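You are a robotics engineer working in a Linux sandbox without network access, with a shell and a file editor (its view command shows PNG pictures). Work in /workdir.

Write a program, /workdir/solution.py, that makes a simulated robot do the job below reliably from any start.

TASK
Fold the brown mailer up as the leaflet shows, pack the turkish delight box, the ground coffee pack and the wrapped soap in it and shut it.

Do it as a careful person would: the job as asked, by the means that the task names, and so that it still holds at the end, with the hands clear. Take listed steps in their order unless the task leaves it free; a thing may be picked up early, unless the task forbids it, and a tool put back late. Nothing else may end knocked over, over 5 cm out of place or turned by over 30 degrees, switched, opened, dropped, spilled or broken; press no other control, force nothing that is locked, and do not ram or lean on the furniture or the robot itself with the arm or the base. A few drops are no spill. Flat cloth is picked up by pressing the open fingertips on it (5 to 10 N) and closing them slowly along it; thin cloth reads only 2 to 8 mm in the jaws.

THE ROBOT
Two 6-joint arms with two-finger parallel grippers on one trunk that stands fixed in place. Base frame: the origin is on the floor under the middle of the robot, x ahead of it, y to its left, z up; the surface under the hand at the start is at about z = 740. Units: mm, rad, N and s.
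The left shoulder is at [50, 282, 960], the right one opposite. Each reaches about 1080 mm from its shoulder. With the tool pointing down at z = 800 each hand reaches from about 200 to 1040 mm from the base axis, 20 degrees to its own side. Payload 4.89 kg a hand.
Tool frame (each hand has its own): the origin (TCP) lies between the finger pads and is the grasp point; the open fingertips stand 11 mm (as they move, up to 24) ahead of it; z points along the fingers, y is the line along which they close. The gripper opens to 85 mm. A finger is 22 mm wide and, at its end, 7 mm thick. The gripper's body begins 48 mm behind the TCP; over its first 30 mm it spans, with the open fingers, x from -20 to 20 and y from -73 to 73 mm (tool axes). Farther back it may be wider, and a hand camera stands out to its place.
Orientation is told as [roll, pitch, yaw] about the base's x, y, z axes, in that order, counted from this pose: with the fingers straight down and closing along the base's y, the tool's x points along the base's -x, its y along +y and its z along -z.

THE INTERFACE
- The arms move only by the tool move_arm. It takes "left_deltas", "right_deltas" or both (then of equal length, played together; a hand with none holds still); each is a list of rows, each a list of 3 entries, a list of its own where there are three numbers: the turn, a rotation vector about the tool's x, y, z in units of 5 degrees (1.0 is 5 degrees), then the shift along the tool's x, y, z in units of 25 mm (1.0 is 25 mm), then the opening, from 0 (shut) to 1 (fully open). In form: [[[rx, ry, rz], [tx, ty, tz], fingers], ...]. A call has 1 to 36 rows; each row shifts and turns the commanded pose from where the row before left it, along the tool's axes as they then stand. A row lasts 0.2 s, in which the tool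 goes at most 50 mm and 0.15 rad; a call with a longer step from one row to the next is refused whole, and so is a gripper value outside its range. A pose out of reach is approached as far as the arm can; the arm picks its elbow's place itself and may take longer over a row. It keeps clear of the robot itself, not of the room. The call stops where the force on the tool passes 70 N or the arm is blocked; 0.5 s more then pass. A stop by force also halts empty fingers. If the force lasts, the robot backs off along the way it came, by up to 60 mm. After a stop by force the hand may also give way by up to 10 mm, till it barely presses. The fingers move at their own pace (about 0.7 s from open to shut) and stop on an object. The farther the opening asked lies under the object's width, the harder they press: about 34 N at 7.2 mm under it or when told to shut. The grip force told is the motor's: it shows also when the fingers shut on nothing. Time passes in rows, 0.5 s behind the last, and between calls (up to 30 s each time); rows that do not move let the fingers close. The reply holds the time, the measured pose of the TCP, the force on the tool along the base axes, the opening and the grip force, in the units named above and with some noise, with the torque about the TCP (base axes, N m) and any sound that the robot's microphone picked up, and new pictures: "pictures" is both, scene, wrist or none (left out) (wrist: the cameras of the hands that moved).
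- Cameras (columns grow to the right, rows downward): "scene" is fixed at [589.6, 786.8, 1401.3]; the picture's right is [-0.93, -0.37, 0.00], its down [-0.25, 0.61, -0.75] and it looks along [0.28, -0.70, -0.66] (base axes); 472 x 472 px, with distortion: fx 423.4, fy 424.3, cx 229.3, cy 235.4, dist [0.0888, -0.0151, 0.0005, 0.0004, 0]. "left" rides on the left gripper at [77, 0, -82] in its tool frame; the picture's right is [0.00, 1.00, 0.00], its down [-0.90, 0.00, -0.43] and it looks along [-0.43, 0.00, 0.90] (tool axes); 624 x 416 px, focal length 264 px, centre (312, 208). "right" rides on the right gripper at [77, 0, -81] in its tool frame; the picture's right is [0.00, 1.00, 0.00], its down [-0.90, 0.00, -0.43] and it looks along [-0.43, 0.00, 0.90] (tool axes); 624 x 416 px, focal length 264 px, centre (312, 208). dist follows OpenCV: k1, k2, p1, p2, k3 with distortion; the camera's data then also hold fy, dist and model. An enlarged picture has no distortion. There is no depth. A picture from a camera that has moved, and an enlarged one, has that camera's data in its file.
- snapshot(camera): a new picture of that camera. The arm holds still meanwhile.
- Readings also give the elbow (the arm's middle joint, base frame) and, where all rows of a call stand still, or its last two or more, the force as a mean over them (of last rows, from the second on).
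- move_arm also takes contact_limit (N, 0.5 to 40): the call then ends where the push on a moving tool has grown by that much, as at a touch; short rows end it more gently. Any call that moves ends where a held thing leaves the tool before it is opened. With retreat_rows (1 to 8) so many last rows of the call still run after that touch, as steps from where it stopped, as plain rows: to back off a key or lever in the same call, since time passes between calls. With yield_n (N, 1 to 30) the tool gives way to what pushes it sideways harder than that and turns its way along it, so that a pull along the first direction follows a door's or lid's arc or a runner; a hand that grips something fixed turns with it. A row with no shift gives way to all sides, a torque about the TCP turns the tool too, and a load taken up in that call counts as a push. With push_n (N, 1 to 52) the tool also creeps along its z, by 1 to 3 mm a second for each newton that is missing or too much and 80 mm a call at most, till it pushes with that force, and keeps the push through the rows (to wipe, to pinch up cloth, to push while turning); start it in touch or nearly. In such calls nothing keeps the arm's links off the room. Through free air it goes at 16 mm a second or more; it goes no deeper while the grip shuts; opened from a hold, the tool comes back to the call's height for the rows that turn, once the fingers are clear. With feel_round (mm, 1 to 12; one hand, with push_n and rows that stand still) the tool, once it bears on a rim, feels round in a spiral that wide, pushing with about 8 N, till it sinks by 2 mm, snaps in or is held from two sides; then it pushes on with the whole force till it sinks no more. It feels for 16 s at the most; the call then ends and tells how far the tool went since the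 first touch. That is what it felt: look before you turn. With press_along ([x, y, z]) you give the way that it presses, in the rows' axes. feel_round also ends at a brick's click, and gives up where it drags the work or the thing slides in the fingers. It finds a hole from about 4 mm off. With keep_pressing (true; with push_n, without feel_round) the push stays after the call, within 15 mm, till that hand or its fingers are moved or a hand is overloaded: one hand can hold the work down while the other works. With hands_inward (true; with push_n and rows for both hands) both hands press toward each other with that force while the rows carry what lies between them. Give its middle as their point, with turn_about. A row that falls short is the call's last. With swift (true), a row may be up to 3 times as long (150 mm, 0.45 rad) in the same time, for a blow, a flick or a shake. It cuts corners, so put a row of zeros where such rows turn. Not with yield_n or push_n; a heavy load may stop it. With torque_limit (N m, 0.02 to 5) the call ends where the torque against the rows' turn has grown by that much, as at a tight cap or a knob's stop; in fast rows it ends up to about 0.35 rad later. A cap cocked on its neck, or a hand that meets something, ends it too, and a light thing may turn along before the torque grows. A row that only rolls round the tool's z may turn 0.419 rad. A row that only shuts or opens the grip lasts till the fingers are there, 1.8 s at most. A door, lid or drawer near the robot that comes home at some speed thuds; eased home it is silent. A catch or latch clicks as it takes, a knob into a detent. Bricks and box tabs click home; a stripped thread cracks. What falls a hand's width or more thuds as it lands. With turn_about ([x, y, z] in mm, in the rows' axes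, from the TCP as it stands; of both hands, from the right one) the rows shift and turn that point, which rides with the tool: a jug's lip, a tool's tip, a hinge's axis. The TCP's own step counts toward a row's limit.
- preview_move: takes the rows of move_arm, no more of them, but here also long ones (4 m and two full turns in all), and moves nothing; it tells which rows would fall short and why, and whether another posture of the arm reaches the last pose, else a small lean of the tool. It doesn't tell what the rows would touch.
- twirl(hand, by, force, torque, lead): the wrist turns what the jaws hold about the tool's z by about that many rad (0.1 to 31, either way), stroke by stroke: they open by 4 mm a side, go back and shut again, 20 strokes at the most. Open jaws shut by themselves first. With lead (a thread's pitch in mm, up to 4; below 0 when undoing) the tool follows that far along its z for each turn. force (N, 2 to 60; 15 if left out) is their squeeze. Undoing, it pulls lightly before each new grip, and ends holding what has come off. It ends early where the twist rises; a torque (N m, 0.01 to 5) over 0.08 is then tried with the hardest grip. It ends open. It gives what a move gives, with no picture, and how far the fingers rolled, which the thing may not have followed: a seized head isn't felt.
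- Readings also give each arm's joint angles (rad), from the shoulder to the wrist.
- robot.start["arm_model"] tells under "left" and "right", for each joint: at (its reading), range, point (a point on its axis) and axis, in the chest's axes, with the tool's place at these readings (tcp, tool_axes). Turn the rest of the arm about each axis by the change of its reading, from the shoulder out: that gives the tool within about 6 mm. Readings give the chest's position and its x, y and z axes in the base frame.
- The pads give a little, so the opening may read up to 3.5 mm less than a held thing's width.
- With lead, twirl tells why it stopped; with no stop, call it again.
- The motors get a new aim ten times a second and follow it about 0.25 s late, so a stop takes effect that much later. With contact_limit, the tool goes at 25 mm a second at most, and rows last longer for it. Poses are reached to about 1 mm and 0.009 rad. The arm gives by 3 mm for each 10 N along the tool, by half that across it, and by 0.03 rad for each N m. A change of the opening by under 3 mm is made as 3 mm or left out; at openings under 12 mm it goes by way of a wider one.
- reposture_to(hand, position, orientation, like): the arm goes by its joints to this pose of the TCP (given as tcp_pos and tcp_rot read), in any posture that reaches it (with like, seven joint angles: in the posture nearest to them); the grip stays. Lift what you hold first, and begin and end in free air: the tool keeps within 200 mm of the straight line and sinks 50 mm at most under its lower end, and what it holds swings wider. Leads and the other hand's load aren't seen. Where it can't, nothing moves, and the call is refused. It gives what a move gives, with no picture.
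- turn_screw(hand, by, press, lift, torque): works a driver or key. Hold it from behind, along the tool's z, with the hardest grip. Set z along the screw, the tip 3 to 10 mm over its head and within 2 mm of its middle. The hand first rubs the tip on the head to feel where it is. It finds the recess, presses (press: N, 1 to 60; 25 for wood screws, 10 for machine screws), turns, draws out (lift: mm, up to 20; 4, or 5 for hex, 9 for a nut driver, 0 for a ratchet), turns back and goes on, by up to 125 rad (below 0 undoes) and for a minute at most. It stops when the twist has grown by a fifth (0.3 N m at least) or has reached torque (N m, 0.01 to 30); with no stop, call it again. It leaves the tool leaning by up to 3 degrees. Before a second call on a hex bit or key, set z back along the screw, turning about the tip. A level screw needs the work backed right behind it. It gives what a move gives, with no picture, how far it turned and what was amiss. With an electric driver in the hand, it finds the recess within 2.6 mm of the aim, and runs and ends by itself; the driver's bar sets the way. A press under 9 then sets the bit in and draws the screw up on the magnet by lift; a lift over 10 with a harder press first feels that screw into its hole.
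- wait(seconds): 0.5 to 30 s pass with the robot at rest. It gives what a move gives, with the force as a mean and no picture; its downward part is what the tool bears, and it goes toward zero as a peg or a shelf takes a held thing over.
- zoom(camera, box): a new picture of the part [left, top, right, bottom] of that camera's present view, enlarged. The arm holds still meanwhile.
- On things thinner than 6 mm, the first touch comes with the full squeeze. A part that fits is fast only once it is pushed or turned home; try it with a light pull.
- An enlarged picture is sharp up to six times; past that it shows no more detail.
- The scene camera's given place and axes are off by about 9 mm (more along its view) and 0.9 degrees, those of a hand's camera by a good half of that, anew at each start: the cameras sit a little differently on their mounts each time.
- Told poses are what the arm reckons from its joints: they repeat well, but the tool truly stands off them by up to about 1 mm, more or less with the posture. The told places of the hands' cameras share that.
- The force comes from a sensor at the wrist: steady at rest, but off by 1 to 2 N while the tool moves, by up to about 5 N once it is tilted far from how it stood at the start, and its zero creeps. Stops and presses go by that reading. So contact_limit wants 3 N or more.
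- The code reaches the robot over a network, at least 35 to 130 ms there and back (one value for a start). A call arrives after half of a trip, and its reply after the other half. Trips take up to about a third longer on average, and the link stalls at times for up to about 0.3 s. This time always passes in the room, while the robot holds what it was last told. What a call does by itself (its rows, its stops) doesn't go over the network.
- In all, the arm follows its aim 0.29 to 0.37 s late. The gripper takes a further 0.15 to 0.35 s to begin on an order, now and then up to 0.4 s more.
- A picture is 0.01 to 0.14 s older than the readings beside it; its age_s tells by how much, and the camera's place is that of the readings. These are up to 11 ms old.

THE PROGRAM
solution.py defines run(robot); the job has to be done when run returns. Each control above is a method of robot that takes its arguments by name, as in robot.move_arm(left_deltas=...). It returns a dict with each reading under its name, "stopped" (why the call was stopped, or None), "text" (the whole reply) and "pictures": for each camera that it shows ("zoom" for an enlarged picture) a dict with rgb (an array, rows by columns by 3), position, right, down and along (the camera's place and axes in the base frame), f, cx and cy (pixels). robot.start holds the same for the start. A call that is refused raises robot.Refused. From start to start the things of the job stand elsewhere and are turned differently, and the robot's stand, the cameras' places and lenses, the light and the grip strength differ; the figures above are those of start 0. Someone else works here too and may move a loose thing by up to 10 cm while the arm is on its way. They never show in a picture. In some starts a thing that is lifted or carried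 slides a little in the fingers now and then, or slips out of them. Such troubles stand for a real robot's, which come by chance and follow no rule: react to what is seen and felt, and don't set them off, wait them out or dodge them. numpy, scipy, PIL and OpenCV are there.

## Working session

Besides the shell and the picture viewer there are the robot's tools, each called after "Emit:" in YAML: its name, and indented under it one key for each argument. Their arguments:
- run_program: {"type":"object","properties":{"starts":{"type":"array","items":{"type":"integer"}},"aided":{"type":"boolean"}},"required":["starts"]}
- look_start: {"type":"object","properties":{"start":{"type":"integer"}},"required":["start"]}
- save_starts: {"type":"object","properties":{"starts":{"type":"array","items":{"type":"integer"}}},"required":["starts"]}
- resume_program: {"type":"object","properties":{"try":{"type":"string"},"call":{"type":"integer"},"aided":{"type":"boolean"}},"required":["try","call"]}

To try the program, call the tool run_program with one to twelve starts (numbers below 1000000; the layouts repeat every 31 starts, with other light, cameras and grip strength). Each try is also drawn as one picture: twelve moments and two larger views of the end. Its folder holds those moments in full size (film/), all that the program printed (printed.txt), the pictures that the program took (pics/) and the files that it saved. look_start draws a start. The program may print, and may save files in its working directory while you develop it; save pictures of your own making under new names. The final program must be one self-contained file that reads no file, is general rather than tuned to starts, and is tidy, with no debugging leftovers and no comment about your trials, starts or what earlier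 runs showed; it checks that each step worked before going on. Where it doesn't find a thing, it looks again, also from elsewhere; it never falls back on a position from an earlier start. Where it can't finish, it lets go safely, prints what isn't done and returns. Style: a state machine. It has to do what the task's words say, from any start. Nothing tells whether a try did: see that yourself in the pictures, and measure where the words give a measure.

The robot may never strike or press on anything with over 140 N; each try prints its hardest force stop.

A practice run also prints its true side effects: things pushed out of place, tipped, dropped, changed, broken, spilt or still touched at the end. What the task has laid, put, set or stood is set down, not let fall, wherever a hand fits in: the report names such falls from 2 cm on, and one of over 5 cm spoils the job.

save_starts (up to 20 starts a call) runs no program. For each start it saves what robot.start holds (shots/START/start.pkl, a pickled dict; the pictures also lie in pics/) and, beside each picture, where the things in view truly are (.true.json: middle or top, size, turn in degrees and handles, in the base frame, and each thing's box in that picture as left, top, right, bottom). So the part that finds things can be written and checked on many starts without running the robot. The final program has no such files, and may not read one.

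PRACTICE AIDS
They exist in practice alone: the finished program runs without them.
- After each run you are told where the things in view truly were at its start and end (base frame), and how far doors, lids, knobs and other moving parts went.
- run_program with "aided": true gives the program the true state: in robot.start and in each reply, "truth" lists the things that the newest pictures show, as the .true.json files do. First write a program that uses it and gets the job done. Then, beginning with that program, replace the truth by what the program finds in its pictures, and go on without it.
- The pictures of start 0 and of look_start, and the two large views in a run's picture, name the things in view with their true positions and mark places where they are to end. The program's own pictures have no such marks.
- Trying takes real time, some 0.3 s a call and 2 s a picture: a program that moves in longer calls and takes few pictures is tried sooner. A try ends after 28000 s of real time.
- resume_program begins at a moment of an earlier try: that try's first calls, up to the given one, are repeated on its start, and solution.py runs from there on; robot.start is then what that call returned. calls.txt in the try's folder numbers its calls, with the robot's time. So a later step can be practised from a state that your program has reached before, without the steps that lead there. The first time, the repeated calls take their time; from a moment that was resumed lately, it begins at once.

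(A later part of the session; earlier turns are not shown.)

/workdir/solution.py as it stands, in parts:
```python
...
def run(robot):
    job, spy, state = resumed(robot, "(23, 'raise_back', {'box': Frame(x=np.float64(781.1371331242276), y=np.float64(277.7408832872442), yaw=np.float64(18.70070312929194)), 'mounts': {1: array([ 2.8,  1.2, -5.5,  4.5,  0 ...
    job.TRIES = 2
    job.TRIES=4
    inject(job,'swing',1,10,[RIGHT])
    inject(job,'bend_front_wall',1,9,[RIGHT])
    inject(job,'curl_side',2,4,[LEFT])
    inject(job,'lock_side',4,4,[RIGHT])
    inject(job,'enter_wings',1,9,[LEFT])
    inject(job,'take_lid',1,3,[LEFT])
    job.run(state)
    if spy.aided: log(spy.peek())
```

```bash
cd /workdir && awk '/INJECTED/{c++} c>=2&&c<3' runs/028_start24/log.txt | awk '/== fold_ears/{exit}{print}' | sed "s/  */ /g; s/\[ /[/g; s/\. / /g; s/ t0 / /; s/ e\[[^]]*\]//g" | awk '/^[#=]/{printf "\n%s",$0;next}{printf " |%s",$0}' | cut -c1-230 | head -36; echo; echo ------;  awk '/INJECTED/{c++} c>=4&&c<5' runs/028_start24/log.txt | awk '/== pack/{exit}{print}' | sed "s/  */ /g; s/\[ /[/g; s/\. / /g; s/ t0 / /; s/ e\[[^]]*\]//g; s/ R[A-Z][A-Z]=[-0-9]*//g; s/; the comm.*//" | awk '/^[#=]/{printf "\n%s",$0;next}{printf " |%s",$0}' | grep -v " park \| pinch " | cut -c1-230
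```

```text
 |INJECTED bend_front_wall (642,234,0.3) BW=94 FW=64 LBE=-37
#137 t185 bend_front_wall r:[-73.4 -16.1 33.8] F[-5.6 -1 0.9] w15.1 | (642,234,0.3) BW=94 FW=64 LBE=-37 |TROUBLE Trouble('injected')
#139 t189 back_off r:[-74.3 -85.8 174 ] F[-3.7 -1.1 2.1] w27.5 | (643,234,1.0) BW=93 LBE=-37
#141 t191 back_off l:[7.6 238.7 143.2] F[-0.7 0.3 0.2] w85.3 | (643,234,1.0) FW=33 LBE=-37
#143 t196 park r:[-50.2 -199.8 174.9] F[-2.4 -1.1 1.5] w85.3
#144 t199 park l:[-50.7 200.4 175.1] F[-0.2 1.1 1.8] w85.3
== stand_front at call 144 t199
#145 t200 hold_blank r:[-112.8 -289.6 204.7] F[-2.3 -1 0.4] w85.3 | (643,234,1.0) FW=33 LBE=-37
#147 t202 look l:[-38.1 70.6 225.9] F[-0.2 0.5 0.6] w85.3 | SEE #148 left (644.2,234.7,0.4) score 0.124 0.2s err [1.2 0.7 -0.6] 
#150 t205 drag l:[15.6 -0.3 3.8] F[-3 0.3 14.4] w85.7 | (643,234,0.6) BW=92 FW=33 LBE=-37 RBE=-37
#152 t208 drag l:[5 74.7 57.9] F[0.4 -0.2 -0.1] w85.3 | (635,288,-1.0) BW=86 FW=32 LBE=-37 RBE=-37
#154 t210 look l:[-37.7 69.6 224.5] F[-0.4 0.5 1.1] w85.3 | SEE #155 left (635.8,288.7,-1.9) score 0.079 0.2s err [0.8 0.7 -0.9]  | SEE #155 left (635.8,288.7,-1.9) score 0.079 2.6s err [0.8 0.7 -0.9] 
#157 t215 drag l:[14.7 -1.2 4 ] F[-2.6 0.2 15.2] w85.7 | (635,288,-1.5) BW=86 FW=32 LBE=-37 RBE=-37
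#159 t218 drag l:[15.6 -68.6 58 ] F[0.2 -0.2 0 ] w85.3 | (636,238,1.0) BW=84 FW=32 LBE=-37 RBE=-37
#161 t220 look l:[-38 69.7 224.7] F[0.1 0.1 0.7] w85.3 | SEE #162 left (635.5,238.5,0.2) score 0.082 0.2s err [-0.5 0.5 -0.8]  | SEE #162 left (635.5,238.5,0.2) score 0.082 2.6s err [-0.5 0.5 -0.8] 
#164 t228 hold_blank r:[-85.5 -75.3 111.5] F[-8 0.6 -0.9] w39.3 | (636,238,1.0) BW=84 FW=32 RBE=-37
#166 t230 pinch r:[-133.4 -40.8 0.9] F[-10.6 1.2 0.1] w38.9 | (622,245,-6.0) t25 BW=84 FW=5 LBE=-37
#168 t233 pinch r:[-95.9 -15.6 1 ] F[-10.8 -1 1.2] w39.3 | (651,254,-8.0) t23 BW=95 FW=-16 LBE=-37
#170 t236 pinch r:[-95 -15.2 1.7] F[-8.9 0.8 0.5] w0.0 | (657,253,-10.0) t10 BW=93 FW=-8 RBE=-37 |TROUBLE Trouble('the right hand missed the blank')
#172 t239 back_off r:[-102.1 -85.5 85.9] F[-7 1 -0.9] w0.0 | (656,253,-10.0) BW=90 RBE=-37
#174 t244 park r:[-51 -199.6 175.8] F[-3.1 -0.9 0.9] w85.3
#175 t245 park l:[-50.3 200.5 175 ] F[-0.6 0.9 2 ] w85.3
== stand_front at call 175 t245
#176 t247 hold_blank r:[-110.4 -292.9 204.5] F[-2 -1.2 0.8] w85.3 | (656,253,-10.0) LBE=-37
#178 t248 look l:[-38 69.7 225.4] F[-0.4 1 1.2] w85.3 | SEE #179 left (656.2,253.2,-10.1) score 0.109 0.3s err [0.2 0.2 -0.1]  | SEE #179 left (656.3,253.2,-10.1) score 0.109 2.5s err [0.3 0.2 -0.1] 
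#181 t254 drag l:[15.6 0.4 3.8] F[-3.2 0.1 14.3] w85.7 | (656,253,-9.7) BW=90 LBE=-37 RBE=-37
#183 t256 drag l:[-5.1 -39.7 58 ] F[0.6 0.1 0.5] w85.3 | (632,225,-5.3) BW=84 LBE=-37 RBE=-37
#185 t258 look l:[-37.7 69.8 225 ] F[0.2 0.5 0.8] w85.3 | SEE #186 left (631.7,226.1,-5.7) score 0.101 0.2s err [-0.3 1.1 -0.7]  | SEE #186 left (631.7,226.1,-5.7) score 0.101 2.2s err [-0.3 1.1 -0.7] 
#188 t266 hold_blank r:[-85.7 -75 111.8] F[-8.5 0.2 -1.4] w39.3 | (632,225,-5.0) BW=84 RBE=-37
#190 t268 pinch r:[-131.8 -40.3 1.1] F[-8.6 -0.5 -1.2] w39.3 | (632,225,-5.3) BW=84
#192 t270 pinch r:[-95.2 -14.5 1.4] F[-8 0.2 -1 ] w39.3 | (632,225,-5.3) BW=84
#194 t273 pinch r:[-95.4 -15.7 1.8] F[-7.7 0.3 -1.4] w2.7 | (631,225,-5.0) BW=84
#196 t274 look l:[-37.8 69.8 224.8] F[0.1 0.5 1.1] w85.3 | SEE #197 left (632.1,225.0,-5.6) score 0.102 0.2s err [0.1 0 -0.3]  | SEE #197 left (632.1,225.0,-5.6) score 0.102 2.3s err [0.1 0 -0.3] 
#199 t278 slide r:[-96.1 -14 1.6] F[-8.8 1.2 -1 ] w2.7 | (638,234,-0.3) BW=84
#201 t280 park l:[-50.4 200.7 174.7] F[-0.1 0.7 2 ] w85.3
#202 t284 hold_side_down l:[8.6 185.8 7.3] F[-1 0.8 1.3] w70.3 | (638,234,-0.3) BW=84 LBE=-37

------
 |INJECTED lock_side (638,233,-0.9) BW=89 FW=90 LBE=90 LFE=90 LIW=11 LOW=90 LWT=98
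#375 t512 lock_side l:[0.9 74.6 38.6] F[-0.1 1.4 4.5] w58.8 | (638,233,-0.9) BW=89 FW=90 LBE=90 LFE=90 LIW=11 LOW=90 LWT=98 |TROUBLE Trouble('injected')
#377 t515 back_off r:[-59.3 -106.2 173.4] F[-1.7 -2.4 1.1] w26.9 | (638,234,-1.0) BW=89 FW=90 LBE=90 LFE=90 LIW=10 LOW=90 LWT=99
#379 t517 back_off l:[-1.6 134.5 183.6] F[0.4 1.2 2.5] w71.2 | (635,232,0.6) LBE=86 LOW=50 LWT=56
== roll_sides at call 382 t522
#383 t524 look l:[-38.6 69.6 224.8] F[-0.2 1.2 1.4] w85.3 | SEE #384 left (634.4,232.4,-0.2) score 0.152 0.4s err [-0.6 0.4 -0.2] LOW=48/50 LWT=-2/56 LIW=0/1 WRONG
#387 t528 look r:[-38.9 -69.8 224.6] F[-1.9 -1.8 0.2] w85.3 | SEE #388 right (635.2,232.4,0.3) score 0.165 0.2s err [0.2 0.4 0.3] 
#396 t540 look l:[-37.7 69.9 225.1] F[0.8 1 1.7] w85.3 | SEE #397 left (633.9,233.3,-0.5) score 0.150 0.2s err [-1.1 1.3 -0.5] 
#399 t545 right_back_wall l:[79.2 209.3 121.1] F[-0 2.4 3.5] w0.0 | (635,232,0.0) t1 BW=90 FW=91 LFE=88 LWT=56
#401 t547 catch_side l:[0.8 149.8 65.6] F[0.1 3.3 4.7] w85.3 | (635,231,0.3) BW=90 FW=91 LBE=87 LFE=87 LOW=50 LWT=57
#403 t551 catch_side l:[1.7 77.3 57 ] F[2 12.2 2.2] w69.9 | (637,230,0.0) t3 BW=90 FW=91 LBE=88 LFE=88 LIW=8 LOW=65 LWT=93
#405 t554 lock_side l:[2.1 84.4 30 ] F[3.1 3.6 6.3] w61.5 | (635,230,0.0) t1 BW=91 FW=91 LBE=104 LFE=104 LIW=109 LOW=74 LWT=10
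#407 t556 lock_side l:[0.9 88 27.1] F[0.7 -7.8 2.9] w61.1 | (635,234,0.3) t1 BW=91 FW=90 LBE=94 LFE=95 LIW=108 LOW=74 LWT=11
#409 t558 lock_side l:[0.1 91 27.5] F[-0.1 -13.4 3.2] w61.1 | (634,236,0.9) t1 BW=90 FW=90 LBE=88 LFE=88 LIW=108 LOW=71 LWT=10
#411 t559 seat_side l:[31.8 91.4 35.7] F[-17.6 -6.3 20.9] w62.4 | (643,231,-1.8) BW=90 FW=89 LBE=88 LFE=88 LIW=98 LOW=67 LWT=20
#413 t561 seat_side l:[31.8 91.5 35.9] F[-17.2 -5.6 21 ] w62.4 | (643,231,-1.8) BW=90 FW=89 LBE=88 LFE=88 LIW=98 LOW=67 LWT=20
#415 t563 seat_side l:[32.4 90.3 35.9] F[-17.2 -7.1 22.9] w62.4 | (643,230,-2.3) BW=90 FW=89 LBE=88 LFE=88 LIW=100 LOW=66 LWT=18
#417 t565 seat_side l:[32.5 90.5 36.1] F[-16.7 -7 22.1] w62.4 | (643,230,-2.3) BW=90 FW=89 LBE=88 LFE=88 LIW=100 LOW=66 LWT=18
#419 t568 seat_side l:[32.7 90.5 36 ] F[-15.3 -7 21.2] w62.4 | (643,229,-2.6) BW=90 FW=89 LBE=88 LFE=88 LIW=100 LOW=66 LWT=18
#421 t569 seat_side l:[32.7 90.6 36.2] F[-12 -5.7 18.6] w62.4 | (643,229,-2.3) BW=90 FW=89 LBE=88 LFE=88 LIW=100 LOW=66 LWT=18 | TEXT stopped in row 9 (left hand): the held thing left the tool
#424 t573 seat_side l:[-21.2 185.4 144.6] F[2.7 1.2 3.8] w29.6 | (636,244,0.6) t17 BW=88 FW=91 LBE=64 LFE=86 LIW=41 LOW=8 LWT=17
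#425 t573 seat_side l:[-21.2 185.4 144.6] F[2.7 1.2 3.8] w29.6 | (636,244,0.6) t17 BW=88 FW=91 LBE=64 LFE=86 LIW=41 LOW=8 LWT=17 |TROUBLE Trouble('the left inner wall does not lie against the outer one')
#427 t576 back_off r:[-58.4 -105.7 179.6] F[-1.8 -2.4 0.8] w14.7 | (636,248,-0.3) LBE=64 LFE=86 LIW=47 LOW=10 LWT=23
#429 t579 back_off l:[-29.6 215.5 278.9] F[2 1.5 3.1] w41.6 | (636,248,0.0) BW=88 FW=91 LFE=86 LIW=47
== roll_sides at call 432 t584
#433 t586 look l:[-37.4 69.6 224.3] F[0.3 0.7 1.8] w85.3 | SEE #434 left (636.0,247.9,-0.3) score 0.127 0.6s err [0 -0.1 -0.3] LOW=8/10 LWT=1/23 LIW=-10/47 WRONG
#437 t590 look r:[-38.6 -69.7 225.3] F[-2 -1.5 -0.1] w85.3 | SEE #438 right (637.0,248.7,-0.4) score 0.149 0.2s err [1 0.7 -0.4] 
#446 t602 look l:[-38.6 70 225 ] F[-0 0.9 1.3] w85.3 | SEE #447 left (636.7,249.2,-0.7) score 0.113 0.2s err [-0.3 1.2 -0.7] 
#449 t603 slide r:[-61.1 -42.5 27.5] F[-1.7 -1.2 2.3] w2.7 | (638,234,0.0) BW=88 FW=90 LBE=64 LFE=86
#451 t609 right_back_wall l:[79.1 209.7 121.4] F[0.1 2.1 3.1] w0.0 | (638,234,0.0) t1 BW=90 FW=91 LFE=86 LIW=47 LWT=23
#453 t611 catch_side l:[0.1 149.3 65.9] F[0.5 3.3 3.9] w85.3 | (638,233,-0.3) BW=90 FW=91 LBE=64 LFE=86 LIW=47 LOW=6 LWT=23
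#455 t614 catch_side l:[0.5 73.8 58.3] F[-0.1 2.2 3.4] w61.5 | (638,233,0.0) BW=89 FW=90 LBE=89 LFE=89 LIW=92 LOW=16 LWT=60
#457 t617 lock_side l:[1 85 26.5] F[0.9 0.3 1.9] w30.9 | (638,233,-0.3) BW=89 FW=90 LBE=90 LFE=90 LIW=100 LOW=15 LWT=65
#459 t619 lock_side l:[0.9 90.9 26 ] F[1.3 0.2 1.9] w19.5 | (638,233,0.0) BW=89 FW=90 LBE=90 LFE=90 LIW=101 LOW=15 LWT=66
#461 t621 lock_side l:[1.1 95.6 26.5] F[0.7 -0.3 2 ] w9.2 | (638,233,-0.3) BW=89 FW=90 LBE=89 LFE=89 LIW=101 LOW=14 LWT=66
#463 t623 seat_side l:[38.7 94.9 29.6] F[1.5 1.6 5 ] w15.1 | (639,233,-0.3) BW=89 FW=90 LBE=89 LFE=89 LIW=102 LOW=13 LWT=67
#465 t626 seat_side l:[38.2 95 29.9] F[0.6 -0.1 4.1] w2.7 | (639,234,0.0) BW=89 FW=90 LBE=89 LFE=89 LIW=101 LOW=13 LWT=67
#467 t628 seat_side l:[-21.7 185.9 144.9] F[2.3 1.7 3.3] w30.0 | (638,233,0.0) BW=89 FW=90 LFE=87 LIW=61 LWT=35 |TROUBLE Trouble('the left inner wall does not lie against the outer one')
#469 t630 back_off r:[-61.3 -106.3 174.1] F[-1.7 -2.2 1.1] w14.7 | (638,233,0.0) LBE=82 LFE=87 LIW=61 LOW=24 LWT=35
#471 t633 back_off l:[-29 215.3 278.5] F[2.3 1.2 3 ] w42.0 | (638,233,0.0) BW=89 FW=90 LFE=87 LIW=61
== roll_sides at call 474 t639
#475 t640 look l:[-38 70.5 225.5] F[-0.2 0.9 1.2] w85.3 | SEE #476 left (637.1,234.2,-0.7) score 0.157 0.5s err [-0.9 1.2 -0.7] LOW=-3/24 LWT=-15/35 LIW=-9/61 WRONG
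#479 t645 look r:[-38.1 -69.9 224.6] F[-1.5 -1.9 0.8] w85.3 | SEE #480 right (637.4,233.8,-0.2) score 0.162 0.2s err [-0.6 0.8 -0.2] 
#488 t656 look l:[-37.9 70 224.8] F[-0 0.9 1.1] w85.3 | SEE #489 left (636.7,234.6,-0.9) score 0.157 0.2s err [-1.3 1.6 -0.9] 
#491 t662 right_back_wall l:[79.3 209.5 120.8] F[-0 1.9 2.9] w0.0 | (638,233,0.0) t1 BW=90 FW=91 LFE=87 LIW=61 LWT=35
#493 t664 catch_side l:[0.5 149 65.3] F[0.6 3.4 4.3] w85.3 | (637,233,-0.3) t1 BW=90 FW=91 LBE=82 LFE=87 LIW=61 LOW=22 LWT=35
#495 t667 catch_side l:[1 73.4 58 ] F[0.3 3.8 1.5] w61.9 | (638,233,-0.3) BW=88 FW=90 LBE=89 LFE=89 LIW=60 LOW=87 LWT=34
#497 t671 lock_side l:[1.5 85.2 26.6] F[1.2 2.8 2.5] w30.4 | (638,232,-0.3) BW=88 FW=90 LBE=90 LFE=90 LIW=95 LOW=90 LWT=62
#499 t672 lock_side l:[1.3 89.9 25.6] F[1.4 -0.9 1.8] w20.4 | (638,233,-0.3) BW=88 FW=90 LBE=90 LFE=90 LIW=101 LOW=89 LWT=66 | TEXT stopped in row 4 (left hand): the held thing left the tool
#502 t675 lock_side l:[0.2 94.7 25.7] F[2 -2.2 0.9] w10.7 | (637,235,0.3) BW=88 FW=90 LBE=90 LFE=90 LIW=110 LOW=90 LWT=69
#503 t675 lock_side l:[0.2 94.7 25.7] F[2 -2.2 0.9] w10.7 | (637,235,0.3) BW=88 FW=90 LBE=90 LFE=90 LIW=110 LOW=90 LWT=69
#505 t677 seat_side l:[37.6 94.4 29.4] F[1 0 4.3] w14.5 | (638,234,-0.3) BW=88 FW=90 LBE=90 LFE=90 LIW=107 LOW=90 LWT=69
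#507 t679 seat_side l:[37.3 94.9 29.5] F[2.5 0.1 3.7] w9.2 | (638,234,-0.3) BW=88 FW=90 LBE=90 LFE=90 LIW=111 LOW=90 LWT=69 | TEXT heard: click, click | stopped in row 15 (left hand): the force on the tool changed by as much as wa
#509 t683 seat_side l:[37.5 95.2 22.4] F[2.5 0.9 7.3] w9.7 | (638,234,0.3) BW=89 FW=90 LBE=90 LFE=90 LIW=92 LOW=90 LWT=89
#511 t685 seat_side l:[-21 186.3 136.1] F[2 1.3 3.4] w30.0 | (638,235,-0.3) BW=89 FW=90 LFE=90 LOW=90 LWT=88
```

```bash
cd /workdir && awk '/INJECTED/{c++} c>=5' runs/028_start24/log.txt | sed "s/  */ /g; s/\[ /[/g; s/\. / /g; s/ t0 / /; s/ e\[[^]]*\]//g; s/ [LR]\(OW\|IW\|WT\|FE\|BE\)=[-0-9]*//g; s/; the comm.*//" | awk '/^[#=]/{printf "\n%s",$0;next}{printf " |%s",$0}' | grep -v " park " | cut -c1-230
```

```text
 |INJECTED enter_wings (687,147,-1.2) BW=90 LLW=54 LID=-3 RLW=67 TF=62
#651 t838 enter_wings l:[34.3 102.3 136.4] F[1.2 2.7 2.3] w15.1 r:[33.2 -101.8 137.2] F[-3.4 -3.3 -1 ] w2.7 | (687,147,-1.2) BW=90 LLW=54 LID=-3 RLW=67 TF=62 |TROUBLE Trouble('injected')
#653 t842 back_off r:[29.4 -145.8 283.5] F[-2.6 -1 0.4] w15.1 | (673,146,-6.0) BW=90 FW=90 LLW=46 RLW=34 TF=60
#655 t844 back_off l:[30.1 147.4 282.8] F[1 1.2 1.7] w27.3 | (671,146,-5.5) BW=90 LLW=30 RLW=34 TF=60
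== shut at call 658 t848
#659 t850 look r:[-38.5 -69.9 224.8] F[-1.9 -1.8 -0.1] w85.3 | SEE #660 right (670.3,147.7,-5.5) score 0.148 0.7s err [-0.7 1.7 0.1] LID=4/0 RLW=88/34 WRONG
#662 t853 hold_wing r:[10.2 -189.7 215.8] F[-1.9 -0.7 1.2] w50.0 | (671,146,-5.5) FW=90 LLW=30 RLW=34 TF=60
#664 t855 pinch r:[-1.1 -89.1 170.4] F[-3.5 -0.3 -1.6] w80.0 | (671,146,-5.5) BW=90 FW=90 LLW=30 RLW=34 TF=60
#666 t858 pinch r:[23.8 -88.8 132.4] F[-3.5 0.2 -1.2] w80.0 | (671,146,-5.5) BW=90 FW=90 LLW=30 RLW=31 TF=60
#668 t861 pinch r:[23.8 -88.8 132.6] F[-3.6 0.5 -1.5] w0.0 | (671,146,-5.5) BW=90 FW=90 LLW=30 RLW=31 TF=60 |TROUBLE Trouble('the right hand missed the wing')
#670 t863 back_off r:[18.3 -119.1 276.3] F[-2.9 -0.8 -1.7] w0.0 | (671,146,-5.5) FW=90 LLW=30 RLW=31 TF=60
== shut at call 672 t865
#673 t867 look r:[-38.8 -70.4 224.5] F[-1.4 -1.4 0.5] w85.3 | SEE #674 right (671.2,147.5,-5.6) score 0.149 0.5s err [0.2 1.5 -0.1] LID=-1/0 RLW=31/31 
#676 t870 hold_wing r:[10.3 -189.7 215.5] F[-1.1 -0.7 1.4] w49.6 | (671,146,-5.5) FW=90 LLW=30 RLW=31 TF=60
#678 t871 pinch r:[35 -135.9 173.5] F[-2.9 -1.3 1.1] w80.0 | (671,146,-5.5) BW=90 LLW=30 RLW=31 TF=60
#680 t874 pinch r:[44.6 -117.1 135.4] F[-3.3 -2 1.1] w80.0 | (671,146,-5.5) BW=90 FW=90 LLW=30 RLW=31 TF=60
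#682 t877 pinch r:[45.7 -116.7 135.3] F[-1.6 -1.5 0.9] w2.7 | (671,146,-5.5) BW=90 LLW=30 RLW=31 TF=60
#684 t879 look l:[-38.1 69.5 225.2] F[0 0.7 1.3] w85.3 | SEE #685 left (670.0,146.5,-6.4) score 0.145 0.8s err [0 0.5 -1.4] LID=-1/-1 LLW=31/30 
#687 t882 hold_wing l:[10.8 189.9 214.9] F[-0.1 0.3 1 ] w49.6 | (670,146,-5.5) BW=90 FW=90 LLW=30 RLW=31 TF=60
#689 t884 pinch l:[36 135.9 174.7] F[0 1.5 2.8] w80.0 | (670,146,-5.5) BW=90 LLW=30 RLW=31 TF=60
#691 t886 pinch l:[46.7 116.7 134.7] F[-0.4 1.6 2.2] w80.0 | (670,146,-5.5) BW=90 LLW=30 RLW=31 TF=60
#693 t889 pinch l:[46.6 116.3 135.1] F[-0.2 -0.8 2.5] w3.1 | (671,147,-6.1) BW=90 LLW=31 RLW=30 TF=60
#695 t893 enter_wings l:[31.1 83.7 136.4] F[1.9 1.1 1.8] w3.1 r:[30.2 -84.2 136.8] F[-1.3 -0.6 -1.5] w3.1 | (668,147,-6.7) BW=90 LLW=96 RLW=95 TF=60
#697 t896 enter_wings l:[-12.6 83.6 90.4] F[1.7 4.9 7.9] w2.7 r:[-12.9 -83.8 90.6] F[-4.6 1.5 -0.4] w3.1 | (671,147,-6.7) FW=90 LLW=96 LID=44 RLW=96 TF=60
#699 t899 leave_wing r:[-80.4 -190.2 170.2] F[-2.9 -0.6 -0.6] w23.9 | (671,146,-7.0) BW=91 FW=90 LLW=96 LID=44 RLW=88 TF=60 |INJECTED take_lid (671,146,-7.0) BW=91 FW=90 LLW=87 LID=30 RLW=84 TF=60
#703 t903 take_lid r:[-67.3 -173.6 175.3] F[-4 -1.9 0.3] w35.9 | (671,146,-7.0) BW=91 FW=90 LLW=87 LID=30 RLW=84 TF=60 |TROUBLE Trouble('injected')
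#705 t905 back_off l:[-21.6 109.8 192.7] F[3.7 3.6 5.5] w27.3 | (671,146,-6.7) FW=90 LLW=80 LID=24 RLW=80 TF=60
== shut at call 708 t910
#709 t912 look r:[-37.9 -70.1 224.7] F[-2.3 -1.5 -0.3] w85.3 | SEE #710 right (669.9,146.3,-7.6) score 0.153 0.9s err [-1.1 0.3 -0.9] LID=26/24 TF=61/60 
#712 t914 look r:[-38.3 -70.5 226 ] F[-1.7 -1.6 0 ] w85.3 | SEE #713 right (670.5,146.1,-7.3) score 0.146 0.9s err [-0.5 0.1 -0.6] LID=26/24 RLW=90/80 WRONG
#715 t917 hold_wing r:[9.6 -190 215.3] F[-1.1 -1.4 1.1] w50.4 | (671,146,-6.7) FW=90 LLW=80 LID=24 RLW=80 TF=60
#717 t920 pinch r:[-32 -97.6 143.8] F[-4.7 -0.1 -1.5] w80.4 | (671,146,-6.7) BW=91 FW=90 LLW=80 LID=24 RLW=80 TF=60
#719 t923 pinch r:[3.3 -94.1 116.2] F[-5 0.1 -2 ] w80.4 | (671,146,-6.7) BW=91 FW=90 LLW=80 LID=24 RLW=80 TF=60
#721 t926 pinch r:[3.6 -94 116.3] F[-4.8 2.1 -1 ] w2.7 | (671,145,-7.0) BW=91 FW=90 LLW=80 LID=24 RLW=80 TF=60
#723 t928 look l:[-37.4 69.9 224.8] F[0.1 0.8 0.9] w85.3 | SEE #724 left (670.1,146.1,-7.5) score 0.135 1.1s err [-0.9 1.1 -0.5] LID=26/24 LLW=88/80 WRONG
#726 t931 hold_wing l:[10.5 190 214.4] F[-0.4 -0.2 0.9] w50.0 | (671,145,-7.0) BW=91 FW=90 LLW=80 LID=24 RLW=80 TF=60
#728 t934 pinch l:[-32.1 97 143 ] F[1.3 3 4.5] w80.0 | (671,145,-6.7) FW=90 LLW=80 LID=24 RLW=80 TF=60
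#730 t936 pinch l:[3.4 93.1 115.8] F[1.7 2.2 3.9] w80.0 | (671,145,-6.7) FW=90 LLW=80 LID=24 RLW=80 TF=60
#732 t939 pinch l:[3.1 93 115.1] F[2.4 0.1 4.1] w2.7 | (671,146,-6.7) FW=90 LLW=80 LID=23 RLW=79 TF=60
#734 t943 enter_wings l:[30.3 84.5 135.5] F[1.2 1.5 -0.1] w2.7 r:[30.8 -83.8 136.4] F[-2.2 -0.8 -1.1] w3.1 | (671,146,-6.7) BW=89 LLW=96 RLW=95 TF=58
#736 t946 enter_wings l:[-12.4 83.7 88.9] F[3.6 4.7 4.1] w3.1 r:[-12.7 -84.4 89.7] F[-5.4 0.8 1 ] w2.7 | (671,145,-7.0) FW=90 LLW=96 LID=46 RLW=96 TF=58
#738 t950 leave_wing r:[-80 -190.2 169.5] F[-3.3 -0.7 -0.7] w23.9 | (672,145,-6.0) BW=91 FW=90 LLW=96 LID=46 RLW=88 TF=58
#740 t955 take_lid r:[-18.9 4.3 157 ] F[-1.9 -1.8 1.4] w72.5 | (673,145,-6.0) BW=91 FW=90 LLW=95 LID=46 RLW=88 TF=58
#742 t956 take_lid r:[-29.3 3.4 141.4] F[-1.5 -1.9 1.4] w51.7 | (673,145,-6.0) BW=91 FW=90 LLW=95 LID=46 RLW=88 TF=60
#744 t960 leave_wing l:[-79.9 189.9 169.3] F[1.1 1.1 2.7] w23.9 | (672,145,-7.0) BW=91 FW=90 LLW=88 LID=45 RLW=88 TF=63
#746 t964 press_lid l:[73.1 15 34.6] F[0.7 -1.1 -1.7] w84.8 | (672,145,-7.0) BW=91 FW=90 LLW=88 LID=43 RLW=88 TF=66
#748 t967 press_lid r:[-35.4 3.6 118.8] F[-3.1 -2.5 3.1] w53.5 | (672,145,-7.0) BW=91 FW=90 LLW=88 LID=53 RLW=88 TF=81 | TEXT stopped in row 4 (right hand): the held thing left the tool
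#751 t970 press_lid r:[-19 3.9 111.1] F[-6.1 -1.8 4.5] w47.2 | (672,145,-6.0) BW=91 FW=90 LLW=88 LID=52 RLW=88 TF=114
#752 t970 press_lid r:[-19 3.9 111.1] F[-6.1 -1.8 4.5] w47.2 | (672,145,-6.0) BW=91 FW=90 LLW=88 LID=52 RLW=88 TF=114
#754 t973 press_lid r:[-29.7 3.6 87.8] F[-3.6 -2.7 4.3] w52.5 | (672,145,-6.0) BW=91 FW=90 LLW=88 LID=67 RLW=88 TF=108
#756 t976 press_lid r:[-46.2 3.4 70.4] F[-2.3 -2.8 6.3] w75.6 | (671,145,-7.0) BW=91 FW=89 LLW=89 LID=91 RLW=89 TF=89
#758 t978 press_lid r:[-47.1 -145.7 188.1] F[-2.2 -2.2 1.1] w75.2 l:[49.8 199.5 89.9] F[-0.1 -1 -1.8] w84.8 | (671,145,-6.4) BW=91 FW=89 LLW=89 LID=91 RLW=89
#761 t984 look l:[-38.1 70 225.2] F[0.1 0.3 0.8] w84.8 | SEE #762 left (670.2,145.4,-7.3) score 0.156 0.7s err [-0.8 0.4 -0.9] LID=93/91 TF=89/89 
```

```bash
cd /workdir && grep "^(432\|^(382" runs/028_start24/states.txt | sed "s/.*'folds'/folds/; s/np.float64//g" | cut -c1-700; grep -n "SEE #384\|SEE #434\|SEE #476" runs/028_start24/log.txt; grep -n -B3 -A3 "self.catch_side" solution.py
```

```text
folds: {'back': 89, ('back ear', 1): (80.71839004702831), ('back ear', -1): 90, 'front': (91.61746091670469), ('front ear', 1): (86.04659927726372), ('front ear', -1): 90, ('outer', -1): 90, ('top', -1): 90, ('inner', -1): 90}, 'locked': [-1], 'packed': [], 'home': None, 'failures': 1, 'TRIES': 4}, {})
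folds: {'back': 89, ('back ear', 1): (80.71839004702831), ('back ear', -1): 90, 'front': (91.61746091670469), ('front ear', 1): (86.04659927726372), ('front ear', -1): 90, ('outer', -1): 90, ('top', -1): 90, ('inner', -1): 90, ('outer', 1): 50.1, ('top', 1): 56.5, ('inner', 1): 1.4}, 'locked': [-1], 'packed': [], 'home': None, 'failures': 2, 'TRIES': 4}, {})
358:  SEE #384 left (634.4,232.4,-0.2) score 0.152 0.4s err [-0.6  0.4 -0.2] LOW=48/50 LWT=-2/56 LIW=0/1 WRONG
408:  SEE #434 left (636.0,247.9,-0.3) score 0.127 0.6s err [ 0.  -0.1 -0.3] LOW=8/10 LWT=1/23 LIW=-10/47 WRONG
449:  SEE #476 left (637.1,234.2,-0.7) score 0.157 0.5s err [-0.9  1.2 -0.7] LOW=-3/24 LWT=-15/35 LIW=-9/61 WRONG
1220-        if self.folds.get(("top", side), 0) + self.folds.get(("inner", side), 0) < 50:
1221-            self.curl_side(side)
1222-        else:
1223:            self.catch_side(side)
1224-        self.lock_side(side)
1225-        self.seat_side(side)
1226-        self.folds.update({"back": 89, **{(name, side): 90 for name in ("outer", "top", "inner", *EAR.values())}})
```

```bash
cd /workdir && wc -l src/* && cat dev/mk.sh && cat src/e_states*
```

```text
  120 src/a_geom.py
  129 src/b_arms.py
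  156 src/c1_model.py
   57 src/c2_view.py
  117 src/c3_find.py
  274 src/d_job.py
  422 src/e_states.py
 1275 total
#!/bin/bash
# usage: mk.sh [run_file]  -> solution.py (clean without a run file)
cd /workdir; if [ -z "$1" ]; then cat src/*.py > solution.py; else cat src/*.py dev/aid.py $1 > solution.py; fi; python3 -m py_compile solution.py && echo built

# ---------------------------------------------------------------- the job

class State(Enum):
    SURVEY = "finding the mailer and the goods"
    RAISE_BACK = "creasing the back wall"
    STAND_BACK = "standing the back wall up"
    STAND_FRONT = "standing the front wall up"
    FOLD_EARS = "folding the ears in"
    ROLL_SIDES = "rolling the side walls over the ears"
    PACK = "packing the goods"
    CREASE_TUCK = "creasing the tuck flap"
    SHUT = "shutting the lid"
    DONE = "nothing"


class Job(Moves):
    """Each state does one step, checks it and names the next state. A step that fails is tried again."""

    TRIES = 5
    SEEN, SURE = 0.07, 0.11

    def __init__(self, robot):
        super().__init__(robot)
        self.robot = robot
        self.mounts = {side: np.zeros(6) for side in HAND}
        self.white = self.table = self.tray = None
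        self.folds = {}
        self.locked, self.packed = [], []
        self.home = None
        self.failures = 0

    def run(self, state=State.SURVEY):
        while state is not State.DONE:
            try:
                state, self.failures = getattr(self, state.name.lower())(), 0
            except (Trouble, self.robot.Refused) as trouble:
                self.failures += 1
                print(f"Trouble in {state.value}: {trouble}")
                self.withdraw()
                if self.failures == self.TRIES:
                    steps = list(State)
                    print("Not done:", "; ".join(step.value for step in steps[steps.index(state):-1]))
                    return
        print("The mailer is folded, packed and shut.")

    # ---- looking

    def view(self, side, frame=None, way=None):
        if way is not None:
            self.arms.settle(frame, {side: [way]})
        return View(self.robot.snapshot(camera=HAND[side])["pictures"][HAND[side]], self.mounts[side])

    def sight(self, view, doubts):
        """Searches where the mailer was, and all round if it does not show clearly there."""
        near = find_mailer(view, self.box, self.folds, doubts, 12, 5)
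        if near.score > self.SURE:
            return near
        far = find_mailer(view, self.box, self.folds, doubts, 130, 40)
        return far if far.score > 1.15 * near.score else near

    def look(self, side, *doubts, spot=None):
        """Finds the mailer anew and measures the creases that are in doubt. Gives the view."""
        spot = spot or lookout(side)
        for way in (spot, spot, spot.shifted(-40, 40 * side, 90), spot):
            view = self.view(side, self.box, way)
            sighting = self.sight(view, doubts)
            if sighting.score > self.SEEN:
                stayed = sighting.frame.near(self.box, 40, 15)
                self.box, self.folds = sighting.frame, sighting.folds
                if stayed:
                    return view
        raise Trouble("the mailer is not to be seen")

    def check(self, name, least):
        if self.folds[name] < least:
            raise Trouble(f"the {name} crease stands at only {self.folds[name]:.0f} degrees")

    def lies_in_box(self, good):
        def floor_at(point):
            return 3 if np.abs(self.box.local(point)[:2] / (60, 90)).max() < 1 else None
        views = (self.look(RIGHT, spot=spot) for spot in (lookout(RIGHT), lookout(RIGHT).shifted(25, 70, 0)))
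        return any(find_good(view, self.white + TINT_IN_BOX, good, floor_at)[0] > self.SEEN for view in views)

    def floor_at(self, point):
        """The height of what a good lies on at this point, or None off the table and in the box."""
        x, y, _ = self.table.local(point)
        if not 0 < x < 450 or np.abs(self.box.local(point)[:2] / (70, 105)).max() < 1 or abs(y - self.tray.y) > 400:
            return None
        return TRAY_FLOOR if (np.abs(self.tray.local(point)[:2]) < TRAY_HALF).all() else 0

    def good_in(self, view, good):
        score, frame = find_good(view, self.white, good, self.floor_at)
        return easiest(frame) if score > self.SURE else None

    def find_goods(self):
        """Where the goods lie that are not packed yet. The next of them has to show."""
        wanted = GOODS[len(self.packed):]
        for spot in ((-50, 0, 250), (-50, -120, 290), (-50, 120, 290), (-125, 0, 340)):
            view = self.view(RIGHT, self.tray._replace(yaw=0), Way(vec(*spot), tool(0, -8), 85))
            self.tray = find_tray(view, self.white, self.tray) or self.tray
            lying = {good: self.good_in(view, good) for good in wanted}
            if lying[wanted[0]]:
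                return {good: frame for good, frame in lying.items() if frame}
        raise Trouble(f"the {wanted[0].name} is not to be seen")

    # ---- places and holds

    def spot(self, depth, clearance, least):
        """A place so deep on the table and so far to the left of the tray."""
        tray_edge = self.table.local(self.tray.points(TRAY_OUTLINE[0]))[:, 1].max()
        return self.table.child(depth, max(tray_edge + clearance, least))

    def folding_spot(self):
        return self.spot(62, 245, 235)

    def packing_spot(self):
        return self.spot(max(66, 690 - self.table.x), 180, 150)

    def hold(self, side, name, grip, opening):
        """Takes the mailer by the front wall and sees that the grip sits right."""
        self.pinch(side, name, grip, opening)
        self.look(-side)
        if np.linalg.norm(self.here(side).tip - grip.tip) > 12:
            raise Trouble(f"the grip on the {name} is askew")

    def hold_blank(self):
        """Slides the flat front wall over the table's edge, where the right hand can take it."""
        if self.arms.holds(RIGHT, "blank"):
            return
        spot = self.folding_spot()
        self.arms.go(spot, {RIGHT: [parked(RIGHT).shifted(-60, -90, 30)]})
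        for _ in range(7):
            self.look(LEFT)
            x, y, _ = spot.local(self.box.point(*FLAT_GRIP.tip)) - FLAT_GRIP.tip
            if -13 < x < 4 and -30 < y < 50 and -15 < self.box.yaw - spot.yaw < 28:
                self.go({RIGHT: [FLAT_READY]})
                self.hold(RIGHT, "blank", FLAT_GRIP, 40)
                return self.slide(RIGHT, spot)
            self.drag(spot.child(-4, 0 if np.hypot(x, y) > 8 else 60))
        raise Trouble("the blank does not follow the fingers")

    def hold_box(self, side, spot):
        if not self.arms.holds(side, "front wall"):
            self.let_go(-side)
            self.look(side)
            self.hold(side, "front wall", wall_grip(side), 50)
        self.slide(side, spot)

    def place_box(self):
        if not self.box.near(self.packing_spot(), 12, 5):
            self.hold_box(RIGHT, self.packing_spot())
        self.let_go(RIGHT)
        self.park(LEFT)

    def hold_wing(self, side):
        if not self.arms.holds(side, "wing"):
            self.look(side, between("lid", -14, 34), between(("wing", side), -10, 90 if self.failures else 50))
            self.go({side: [Way(vec(10, 190 * side, 215), tool(-45 * side, 0, 20 * side), 50)]})
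            self.pinch(side, "wing", wing_grip(side, self.folds["wing", side], self.folds["lid"] + self.folds["back"] - 90), 80)

    def withdraw(self):
        """Sets down what is carried, lets go and takes both hands clear."""
        for step, side in ((self.put_back, RIGHT), (self.back_off, RIGHT), (self.back_off, LEFT), (self.park, RIGHT), (self.park, LEFT)):
            try:
                if self.table:
                    step(side)
            except (Trouble, self.robot.Refused) as trouble:
                print("Trouble in withdrawing:", trouble)

    def put_back(self, side):
        home, self.home = self.home, None
        if home and side in self.arms.held:
            self.set_down(home, 115)

    def back_off(self, side):
        self.arms.held.pop(side, None)
        way = self.here(side)
        if way.tip[2] < 170:
            way = way.opened(min(85, self.arms.width(side) + 12 * (self.arms.width(side) > 1)), 3)
            self.go({side: [way, way.backed(70), way.backed(70).shifted(60 * way.axes[0, 2], 30 * side, 85)]})
            self.arms.aim[side] = self.arms.measured(side)

    # ---- handling the goods

    def make_room(self, good):
        """Gives the good's frame, once the hand has room beside it: what is in the way is moved first."""
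        for _ in range(5):
            lying = self.find_goods()
            neighbours = crowding(good, lying[good], lying)
            free = [grip for each in (good, *neighbours) for grip in grips(each, lying[each]) if not crowding(*grip, lying)]
            if not free:
                break
            moved, frame = free[0]
            beside_box = self.box.local(frame.origin)[1] > -200
            if beside_box:
                self.hold_box(RIGHT, self.spot(62, 310, 0))
                self.let_go(RIGHT)
            if at_rim(moved, frame, self.tray):
                self.slide_off_rim(moved, frame)
            elif neighbours or beside_box:
                self.set_aside(moved, frame, lying)
            else:
                return frame
            self.place_box()
        raise Trouble(f"the fingers have no room beside the {good.name}")

    def slide_off_rim(self, good, frame):
        """Takes a good by its top, above the tray's rim, and slides it away from the rim."""
        away = (self.tray.origin - frame.origin) * (1 if self.floor_at(frame.origin) else -1)
        self.grasp(good, frame, TRAY_RIM + 4.5)
        self.arms.go(ROOM, {RIGHT: [self.arms.where(RIGHT).shifted(*(35 * away / np.linalg.norm(away)))]}, step=8)
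        self.release()

    def set_aside(self, good, frame, lying):
        others = [place for other, place in lying.items() if other.name != good.name]
        spots = (self.tray.child(x, y) for x in (0, -50, 50) for y in (0, -50, 50))
        spot = max(spots, key=lambda place: min(map(place.distance, others), default=0))
        self.pick(good, frame)
        self.set_down(self.home._replace(tip=vec(spot.x, spot.y, TRAY_FLOOR + 8)), 50)

    def grasp(self, good, expected, height):
        """Closes the fingers on a good, with their tips at this height."""
        ready = Way(vec(0, 0, height), tool(0, -15), min(85, good.span + 22))
        lying = self.good_in(self.view(RIGHT, expected, Way(vec(0, 0, 72), ready.axes, 85)), good)
        if not lying or lying.distance(expected) > 12:
            raise Trouble(f"the {good.name} is no longer where it was")
        self.arms.go(lying, {RIGHT: [ready._replace(tip=vec(0, 0, 38))]})
        self.arms.go(lying, {RIGHT: [ready]}, step=5, contact_limit=6)
        grip = self.arms.where(RIGHT, lying).opened(good.span - 4)
        if grip.tip[2] > height + 5:
            raise Trouble(f"the fingers met something on their way to the {good.name}")
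        if (self.good_in(self.view(RIGHT), good) or lying).distance(lying) > 15:
            raise Trouble(f"the {good.name} does not lie between the fingers")
        self.arms.go(lying, {RIGHT: [grip._replace(rows=2), grip._replace(rows=2)]})
        self.arms.take(RIGHT, good.name, good.span - 2.8, good.span + 1.5)

    def pick(self, good, frame):
        self.grasp(good, frame, (self.floor_at(frame.origin) or 0) + 8)
        self.home = self.arms.where(RIGHT)
        self.arms.go(ROOM, {RIGHT: [self.home.shifted(0, 0, 38)]})

    def set_down(self, place, height):
        """Carries the held good at this height to a place beside the mailer, and lowers it till it rests there."""
        over = [way.shifted(0, 0, height - way.tip[2]) for way in (self.arms.where(RIGHT), place)]
        self.arms.go(ROOM, {RIGHT: over + [place.shifted(0, 0, 35)]})
        self.arms.go(ROOM, {RIGHT: [place.shifted(0, 0, -3)]}, step=5, contact_limit=6)
        self.release()

    def lay(self, good):
        """Sets a good on the box's floor. It goes in tilted, so that the hand clears the walls."""
        berth = BERTHS[good]
        grip = Way(vec(0, 0, 8), tool(0, -15), good.span - 4)
        corner = (abs(sin(berth.roll)) * good.span + abs(sin(berth.pitch)) * good.depth) / 2
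        laid = grip.turned(rx(berth.roll) @ ry(berth.pitch), vec(0, 0, 0)).shifted(berth.x, berth.y, 3 + corner)
        self.go({RIGHT: [grip.shifted(-15, -245, 43)]})
        self.look(LEFT, spot=parked(LEFT))
        self.go({RIGHT: [grip.shifted(-15, -205, 95), laid.shifted(-12, -12 * np.sign(berth.y), 80)]})
        self.go({RIGHT: [laid.shifted(0, -3 * np.sign(berth.y), 30), laid.shifted(0, 0, 12), laid.shifted(0, 0, -2)]}, step=5, contact_limit=6)
        if self.here(RIGHT).tip[2] > laid.tip[2] + 34:
            raise Trouble(f"the {good.name} met something on its way into the mailer")
        self.release()

    def release(self):
        self.home = None
        del self.arms.held[RIGHT]
        free = self.here(RIGHT).opened(self.arms.width(RIGHT) + 7)
        self.go({RIGHT: [free._replace(rows=4), free._replace(rows=2), free.backed(30), free.backed(110)]})

    # ---- the states

    def survey(self):
        self.arms.go(ROOM, {RIGHT: [Way(vec(560, -300, 260), tool(), 85)]})
        for y, height in ((260, 280), (420, 340), (60, 340)):
            view = self.view(LEFT, ROOM, Way(vec(630, y, height), tool(0, -5), 85))
            sighting = find_mailer(view, Frame(770, y, 0), {}, (), 170, 60)
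            if sighting.score > self.SEEN:
                break
        else:
            raise Trouble("the mailer is not to be seen")
        blank = sighting.frame._replace(yaw=0)
        lefts = [self.view(LEFT, blank, lookout(LEFT).turned(rz(yaw), vec(45, 70, 0)).shifted(0, y, rise))
                 for yaw, y, rise in ((55, -60, -30), (0, -40, 0), (-60, -40, 50))]
        self.arms.go(blank, {LEFT: [parked(LEFT).shifted(-30, 40, 60)]})
        rights = [self.view(RIGHT, blank, way) for way in (Way(vec(-50, -130, 235), tool(0, -12, -20), 85), Way(vec(10, -150, 215), tool(55, -12, -18), 85))]
        left, frame, _ = calibrate(lefts, [], sighting.frame)
        right, self.box, score = calibrate(rights, lefts, frame)
        if score < self.SEEN:
            raise Trouble("the views of the blank do not agree")
        self.mounts = {LEFT: left, RIGHT: right}
        self.white = white_balance(rights[0], self.box)
        view.remount(left)
        table = find_table([view, *lefts], white_balance(view, self.box), self.box)
        if not table:
            raise Trouble("the table's edge is not to be seen")
        for y in (-160, -300, -30):
            self.tray = find_tray(self.view(RIGHT, table, Way(vec(120, y, 260), tool(0, -8), 85)), self.white, table.child(195, y))
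            if self.tray:
                self.table = table
                return State.RAISE_BACK
        raise Trouble("the tray is not to be seen")

    def raise_back(self):
        self.hold_blank()
        self.bend_back_wall()
        self.park(LEFT)
        self.folds["back"] = 30
        self.look(LEFT, between("back", 0, 60))
        self.check("back", 20)
        return State.STAND_BACK

    def stand_back(self):
        self.hold_blank()
        self.park(LEFT)
        self.push_back_wall()
        self.park(LEFT)
        self.folds.update({"back": 94, (EAR[BACK], LEFT): -37, (EAR[BACK], RIGHT): -37})
        self.look(LEFT, between("back", 40, 110))
        self.check("back", 85)
        return State.STAND_FRONT

    def stand_front(self):
        flat = self.folds.get("front", 0) < 25
        if flat:
            self.hold_blank()
        else:
            self.look(LEFT, between("front", 25, 110))
            self.go({RIGHT: [FLAT_READY]})
        self.park(LEFT)
        self.hold_side_down()
        if flat:
            self.bend_front_wall()
            self.folds["front"] = 50
        self.push_front_wall()
        self.arms.unpress(LEFT)
        self.park(LEFT, RIGHT)
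        self.folds.update({"front": 92, (EAR[FRONT], LEFT): -37, (EAR[FRONT], RIGHT): -37})
        self.look(LEFT, between("front", 30, 110), between("back", 80, 104))
        self.park(LEFT)
        self.check("front", 82)
        return State.FOLD_EARS

    def open_ears(self, side):
        return [end for end in EAR if self.folds[EAR[end], side] < 68]

    def fold_ears(self):
        side = LEFT if self.open_ears(LEFT) else RIGHT
        self.hold_box(-side, self.folding_spot())
        for end in self.open_ears(side):
            self.park(side)
            self.push_ear(side, end)
            self.folds[EAR[end], side] = 85
        ears = (between((name, side), -45, -21) + between((name, side), 21, 105) for name in EAR.values())
        self.look(side, between("back", 70, 100), *ears, spot=parked(side))
        if self.open_ears(side):
            raise Trouble(f"an ear on the {HAND[side]} stands out")
        return State.FOLD_EARS if self.open_ears(RIGHT) else State.ROLL_SIDES

    def roll_sides(self):
        side = LEFT if self.locked else RIGHT
        if self.failures:
            self.look(side, side_shapes(side))
            self.park(side)
        self.hold_box(-side, self.folding_spot())
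        self.right_back_wall(side)
        self.arms.heard = ""
        if self.folds.get(("top", side), 0) + self.folds.get(("inner", side), 0) < 50:
            self.curl_side(side)
        else:
            self.catch_side(side)
        self.lock_side(side)
        self.seat_side(side)
        self.folds.update({"back": 89, **{(name, side): 90 for name in ("outer", "top", "inner", *EAR.values())}})
        if "click" not in self.arms.heard:
            raise Trouble(f"the tabs on the {HAND[side]} did not click home")
        self.locked.append(side)
        return State.PACK if len(self.locked) == 2 else State.ROLL_SIDES

    def pack(self):
        good = GOODS[len(self.packed)]
        self.place_box()
        if not (self.failures and self.lies_in_box(good)):
            self.pick(good, self.make_room(good))
            self.lay(good)
            if not self.lies_in_box(good):
                raise Trouble(f"the {good.name} is not to be seen in the mailer")
        self.packed.append(good)
        return State.CREASE_TUCK if len(self.packed) == len(GOODS) else State.PACK

    def crease_tuck(self):
        self.place_box()
        self.hold_wing(RIGHT)
        self.push_tuck()
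        self.folds.update({"tuck": 60, "lid": 87 - self.folds["back"], ("wing", RIGHT): 8})
        self.look(LEFT, between("tuck", 0, 90), spot=lookout(LEFT).shifted(70, 20, 80))
        self.check("tuck", 45)
        return State.SHUT

    def shut(self):
        if self.folds["lid"] > 35:
            self.look(RIGHT, lid_shapes())
        if self.folds["lid"] < 35:
            self.hold_wing(RIGHT)
            self.hold_wing(LEFT)
            self.enter_wings({side: self.folds["wing", side] for side in HAND})
            self.folds.update({"lid": 45, ("wing", LEFT): 89, ("wing", RIGHT): 89})
            self.leave_wing(RIGHT)
            self.take_lid(43, 62)
            self.leave_wing(LEFT)
        elif self.folds["lid"] < 77:
            self.take_lid(self.folds["lid"], self.folds["tuck"])
        self.press_lid(tucked=self.folds["lid"] >= 77)
        self.park(LEFT, RIGHT)
        self.folds.update({"lid": 90, "tuck": 89})
        self.look(LEFT, lid_shapes())
        self.park(LEFT)
        self.check("lid", 86)
        return State.DONE


def run(robot):
    Job(robot).run()
```

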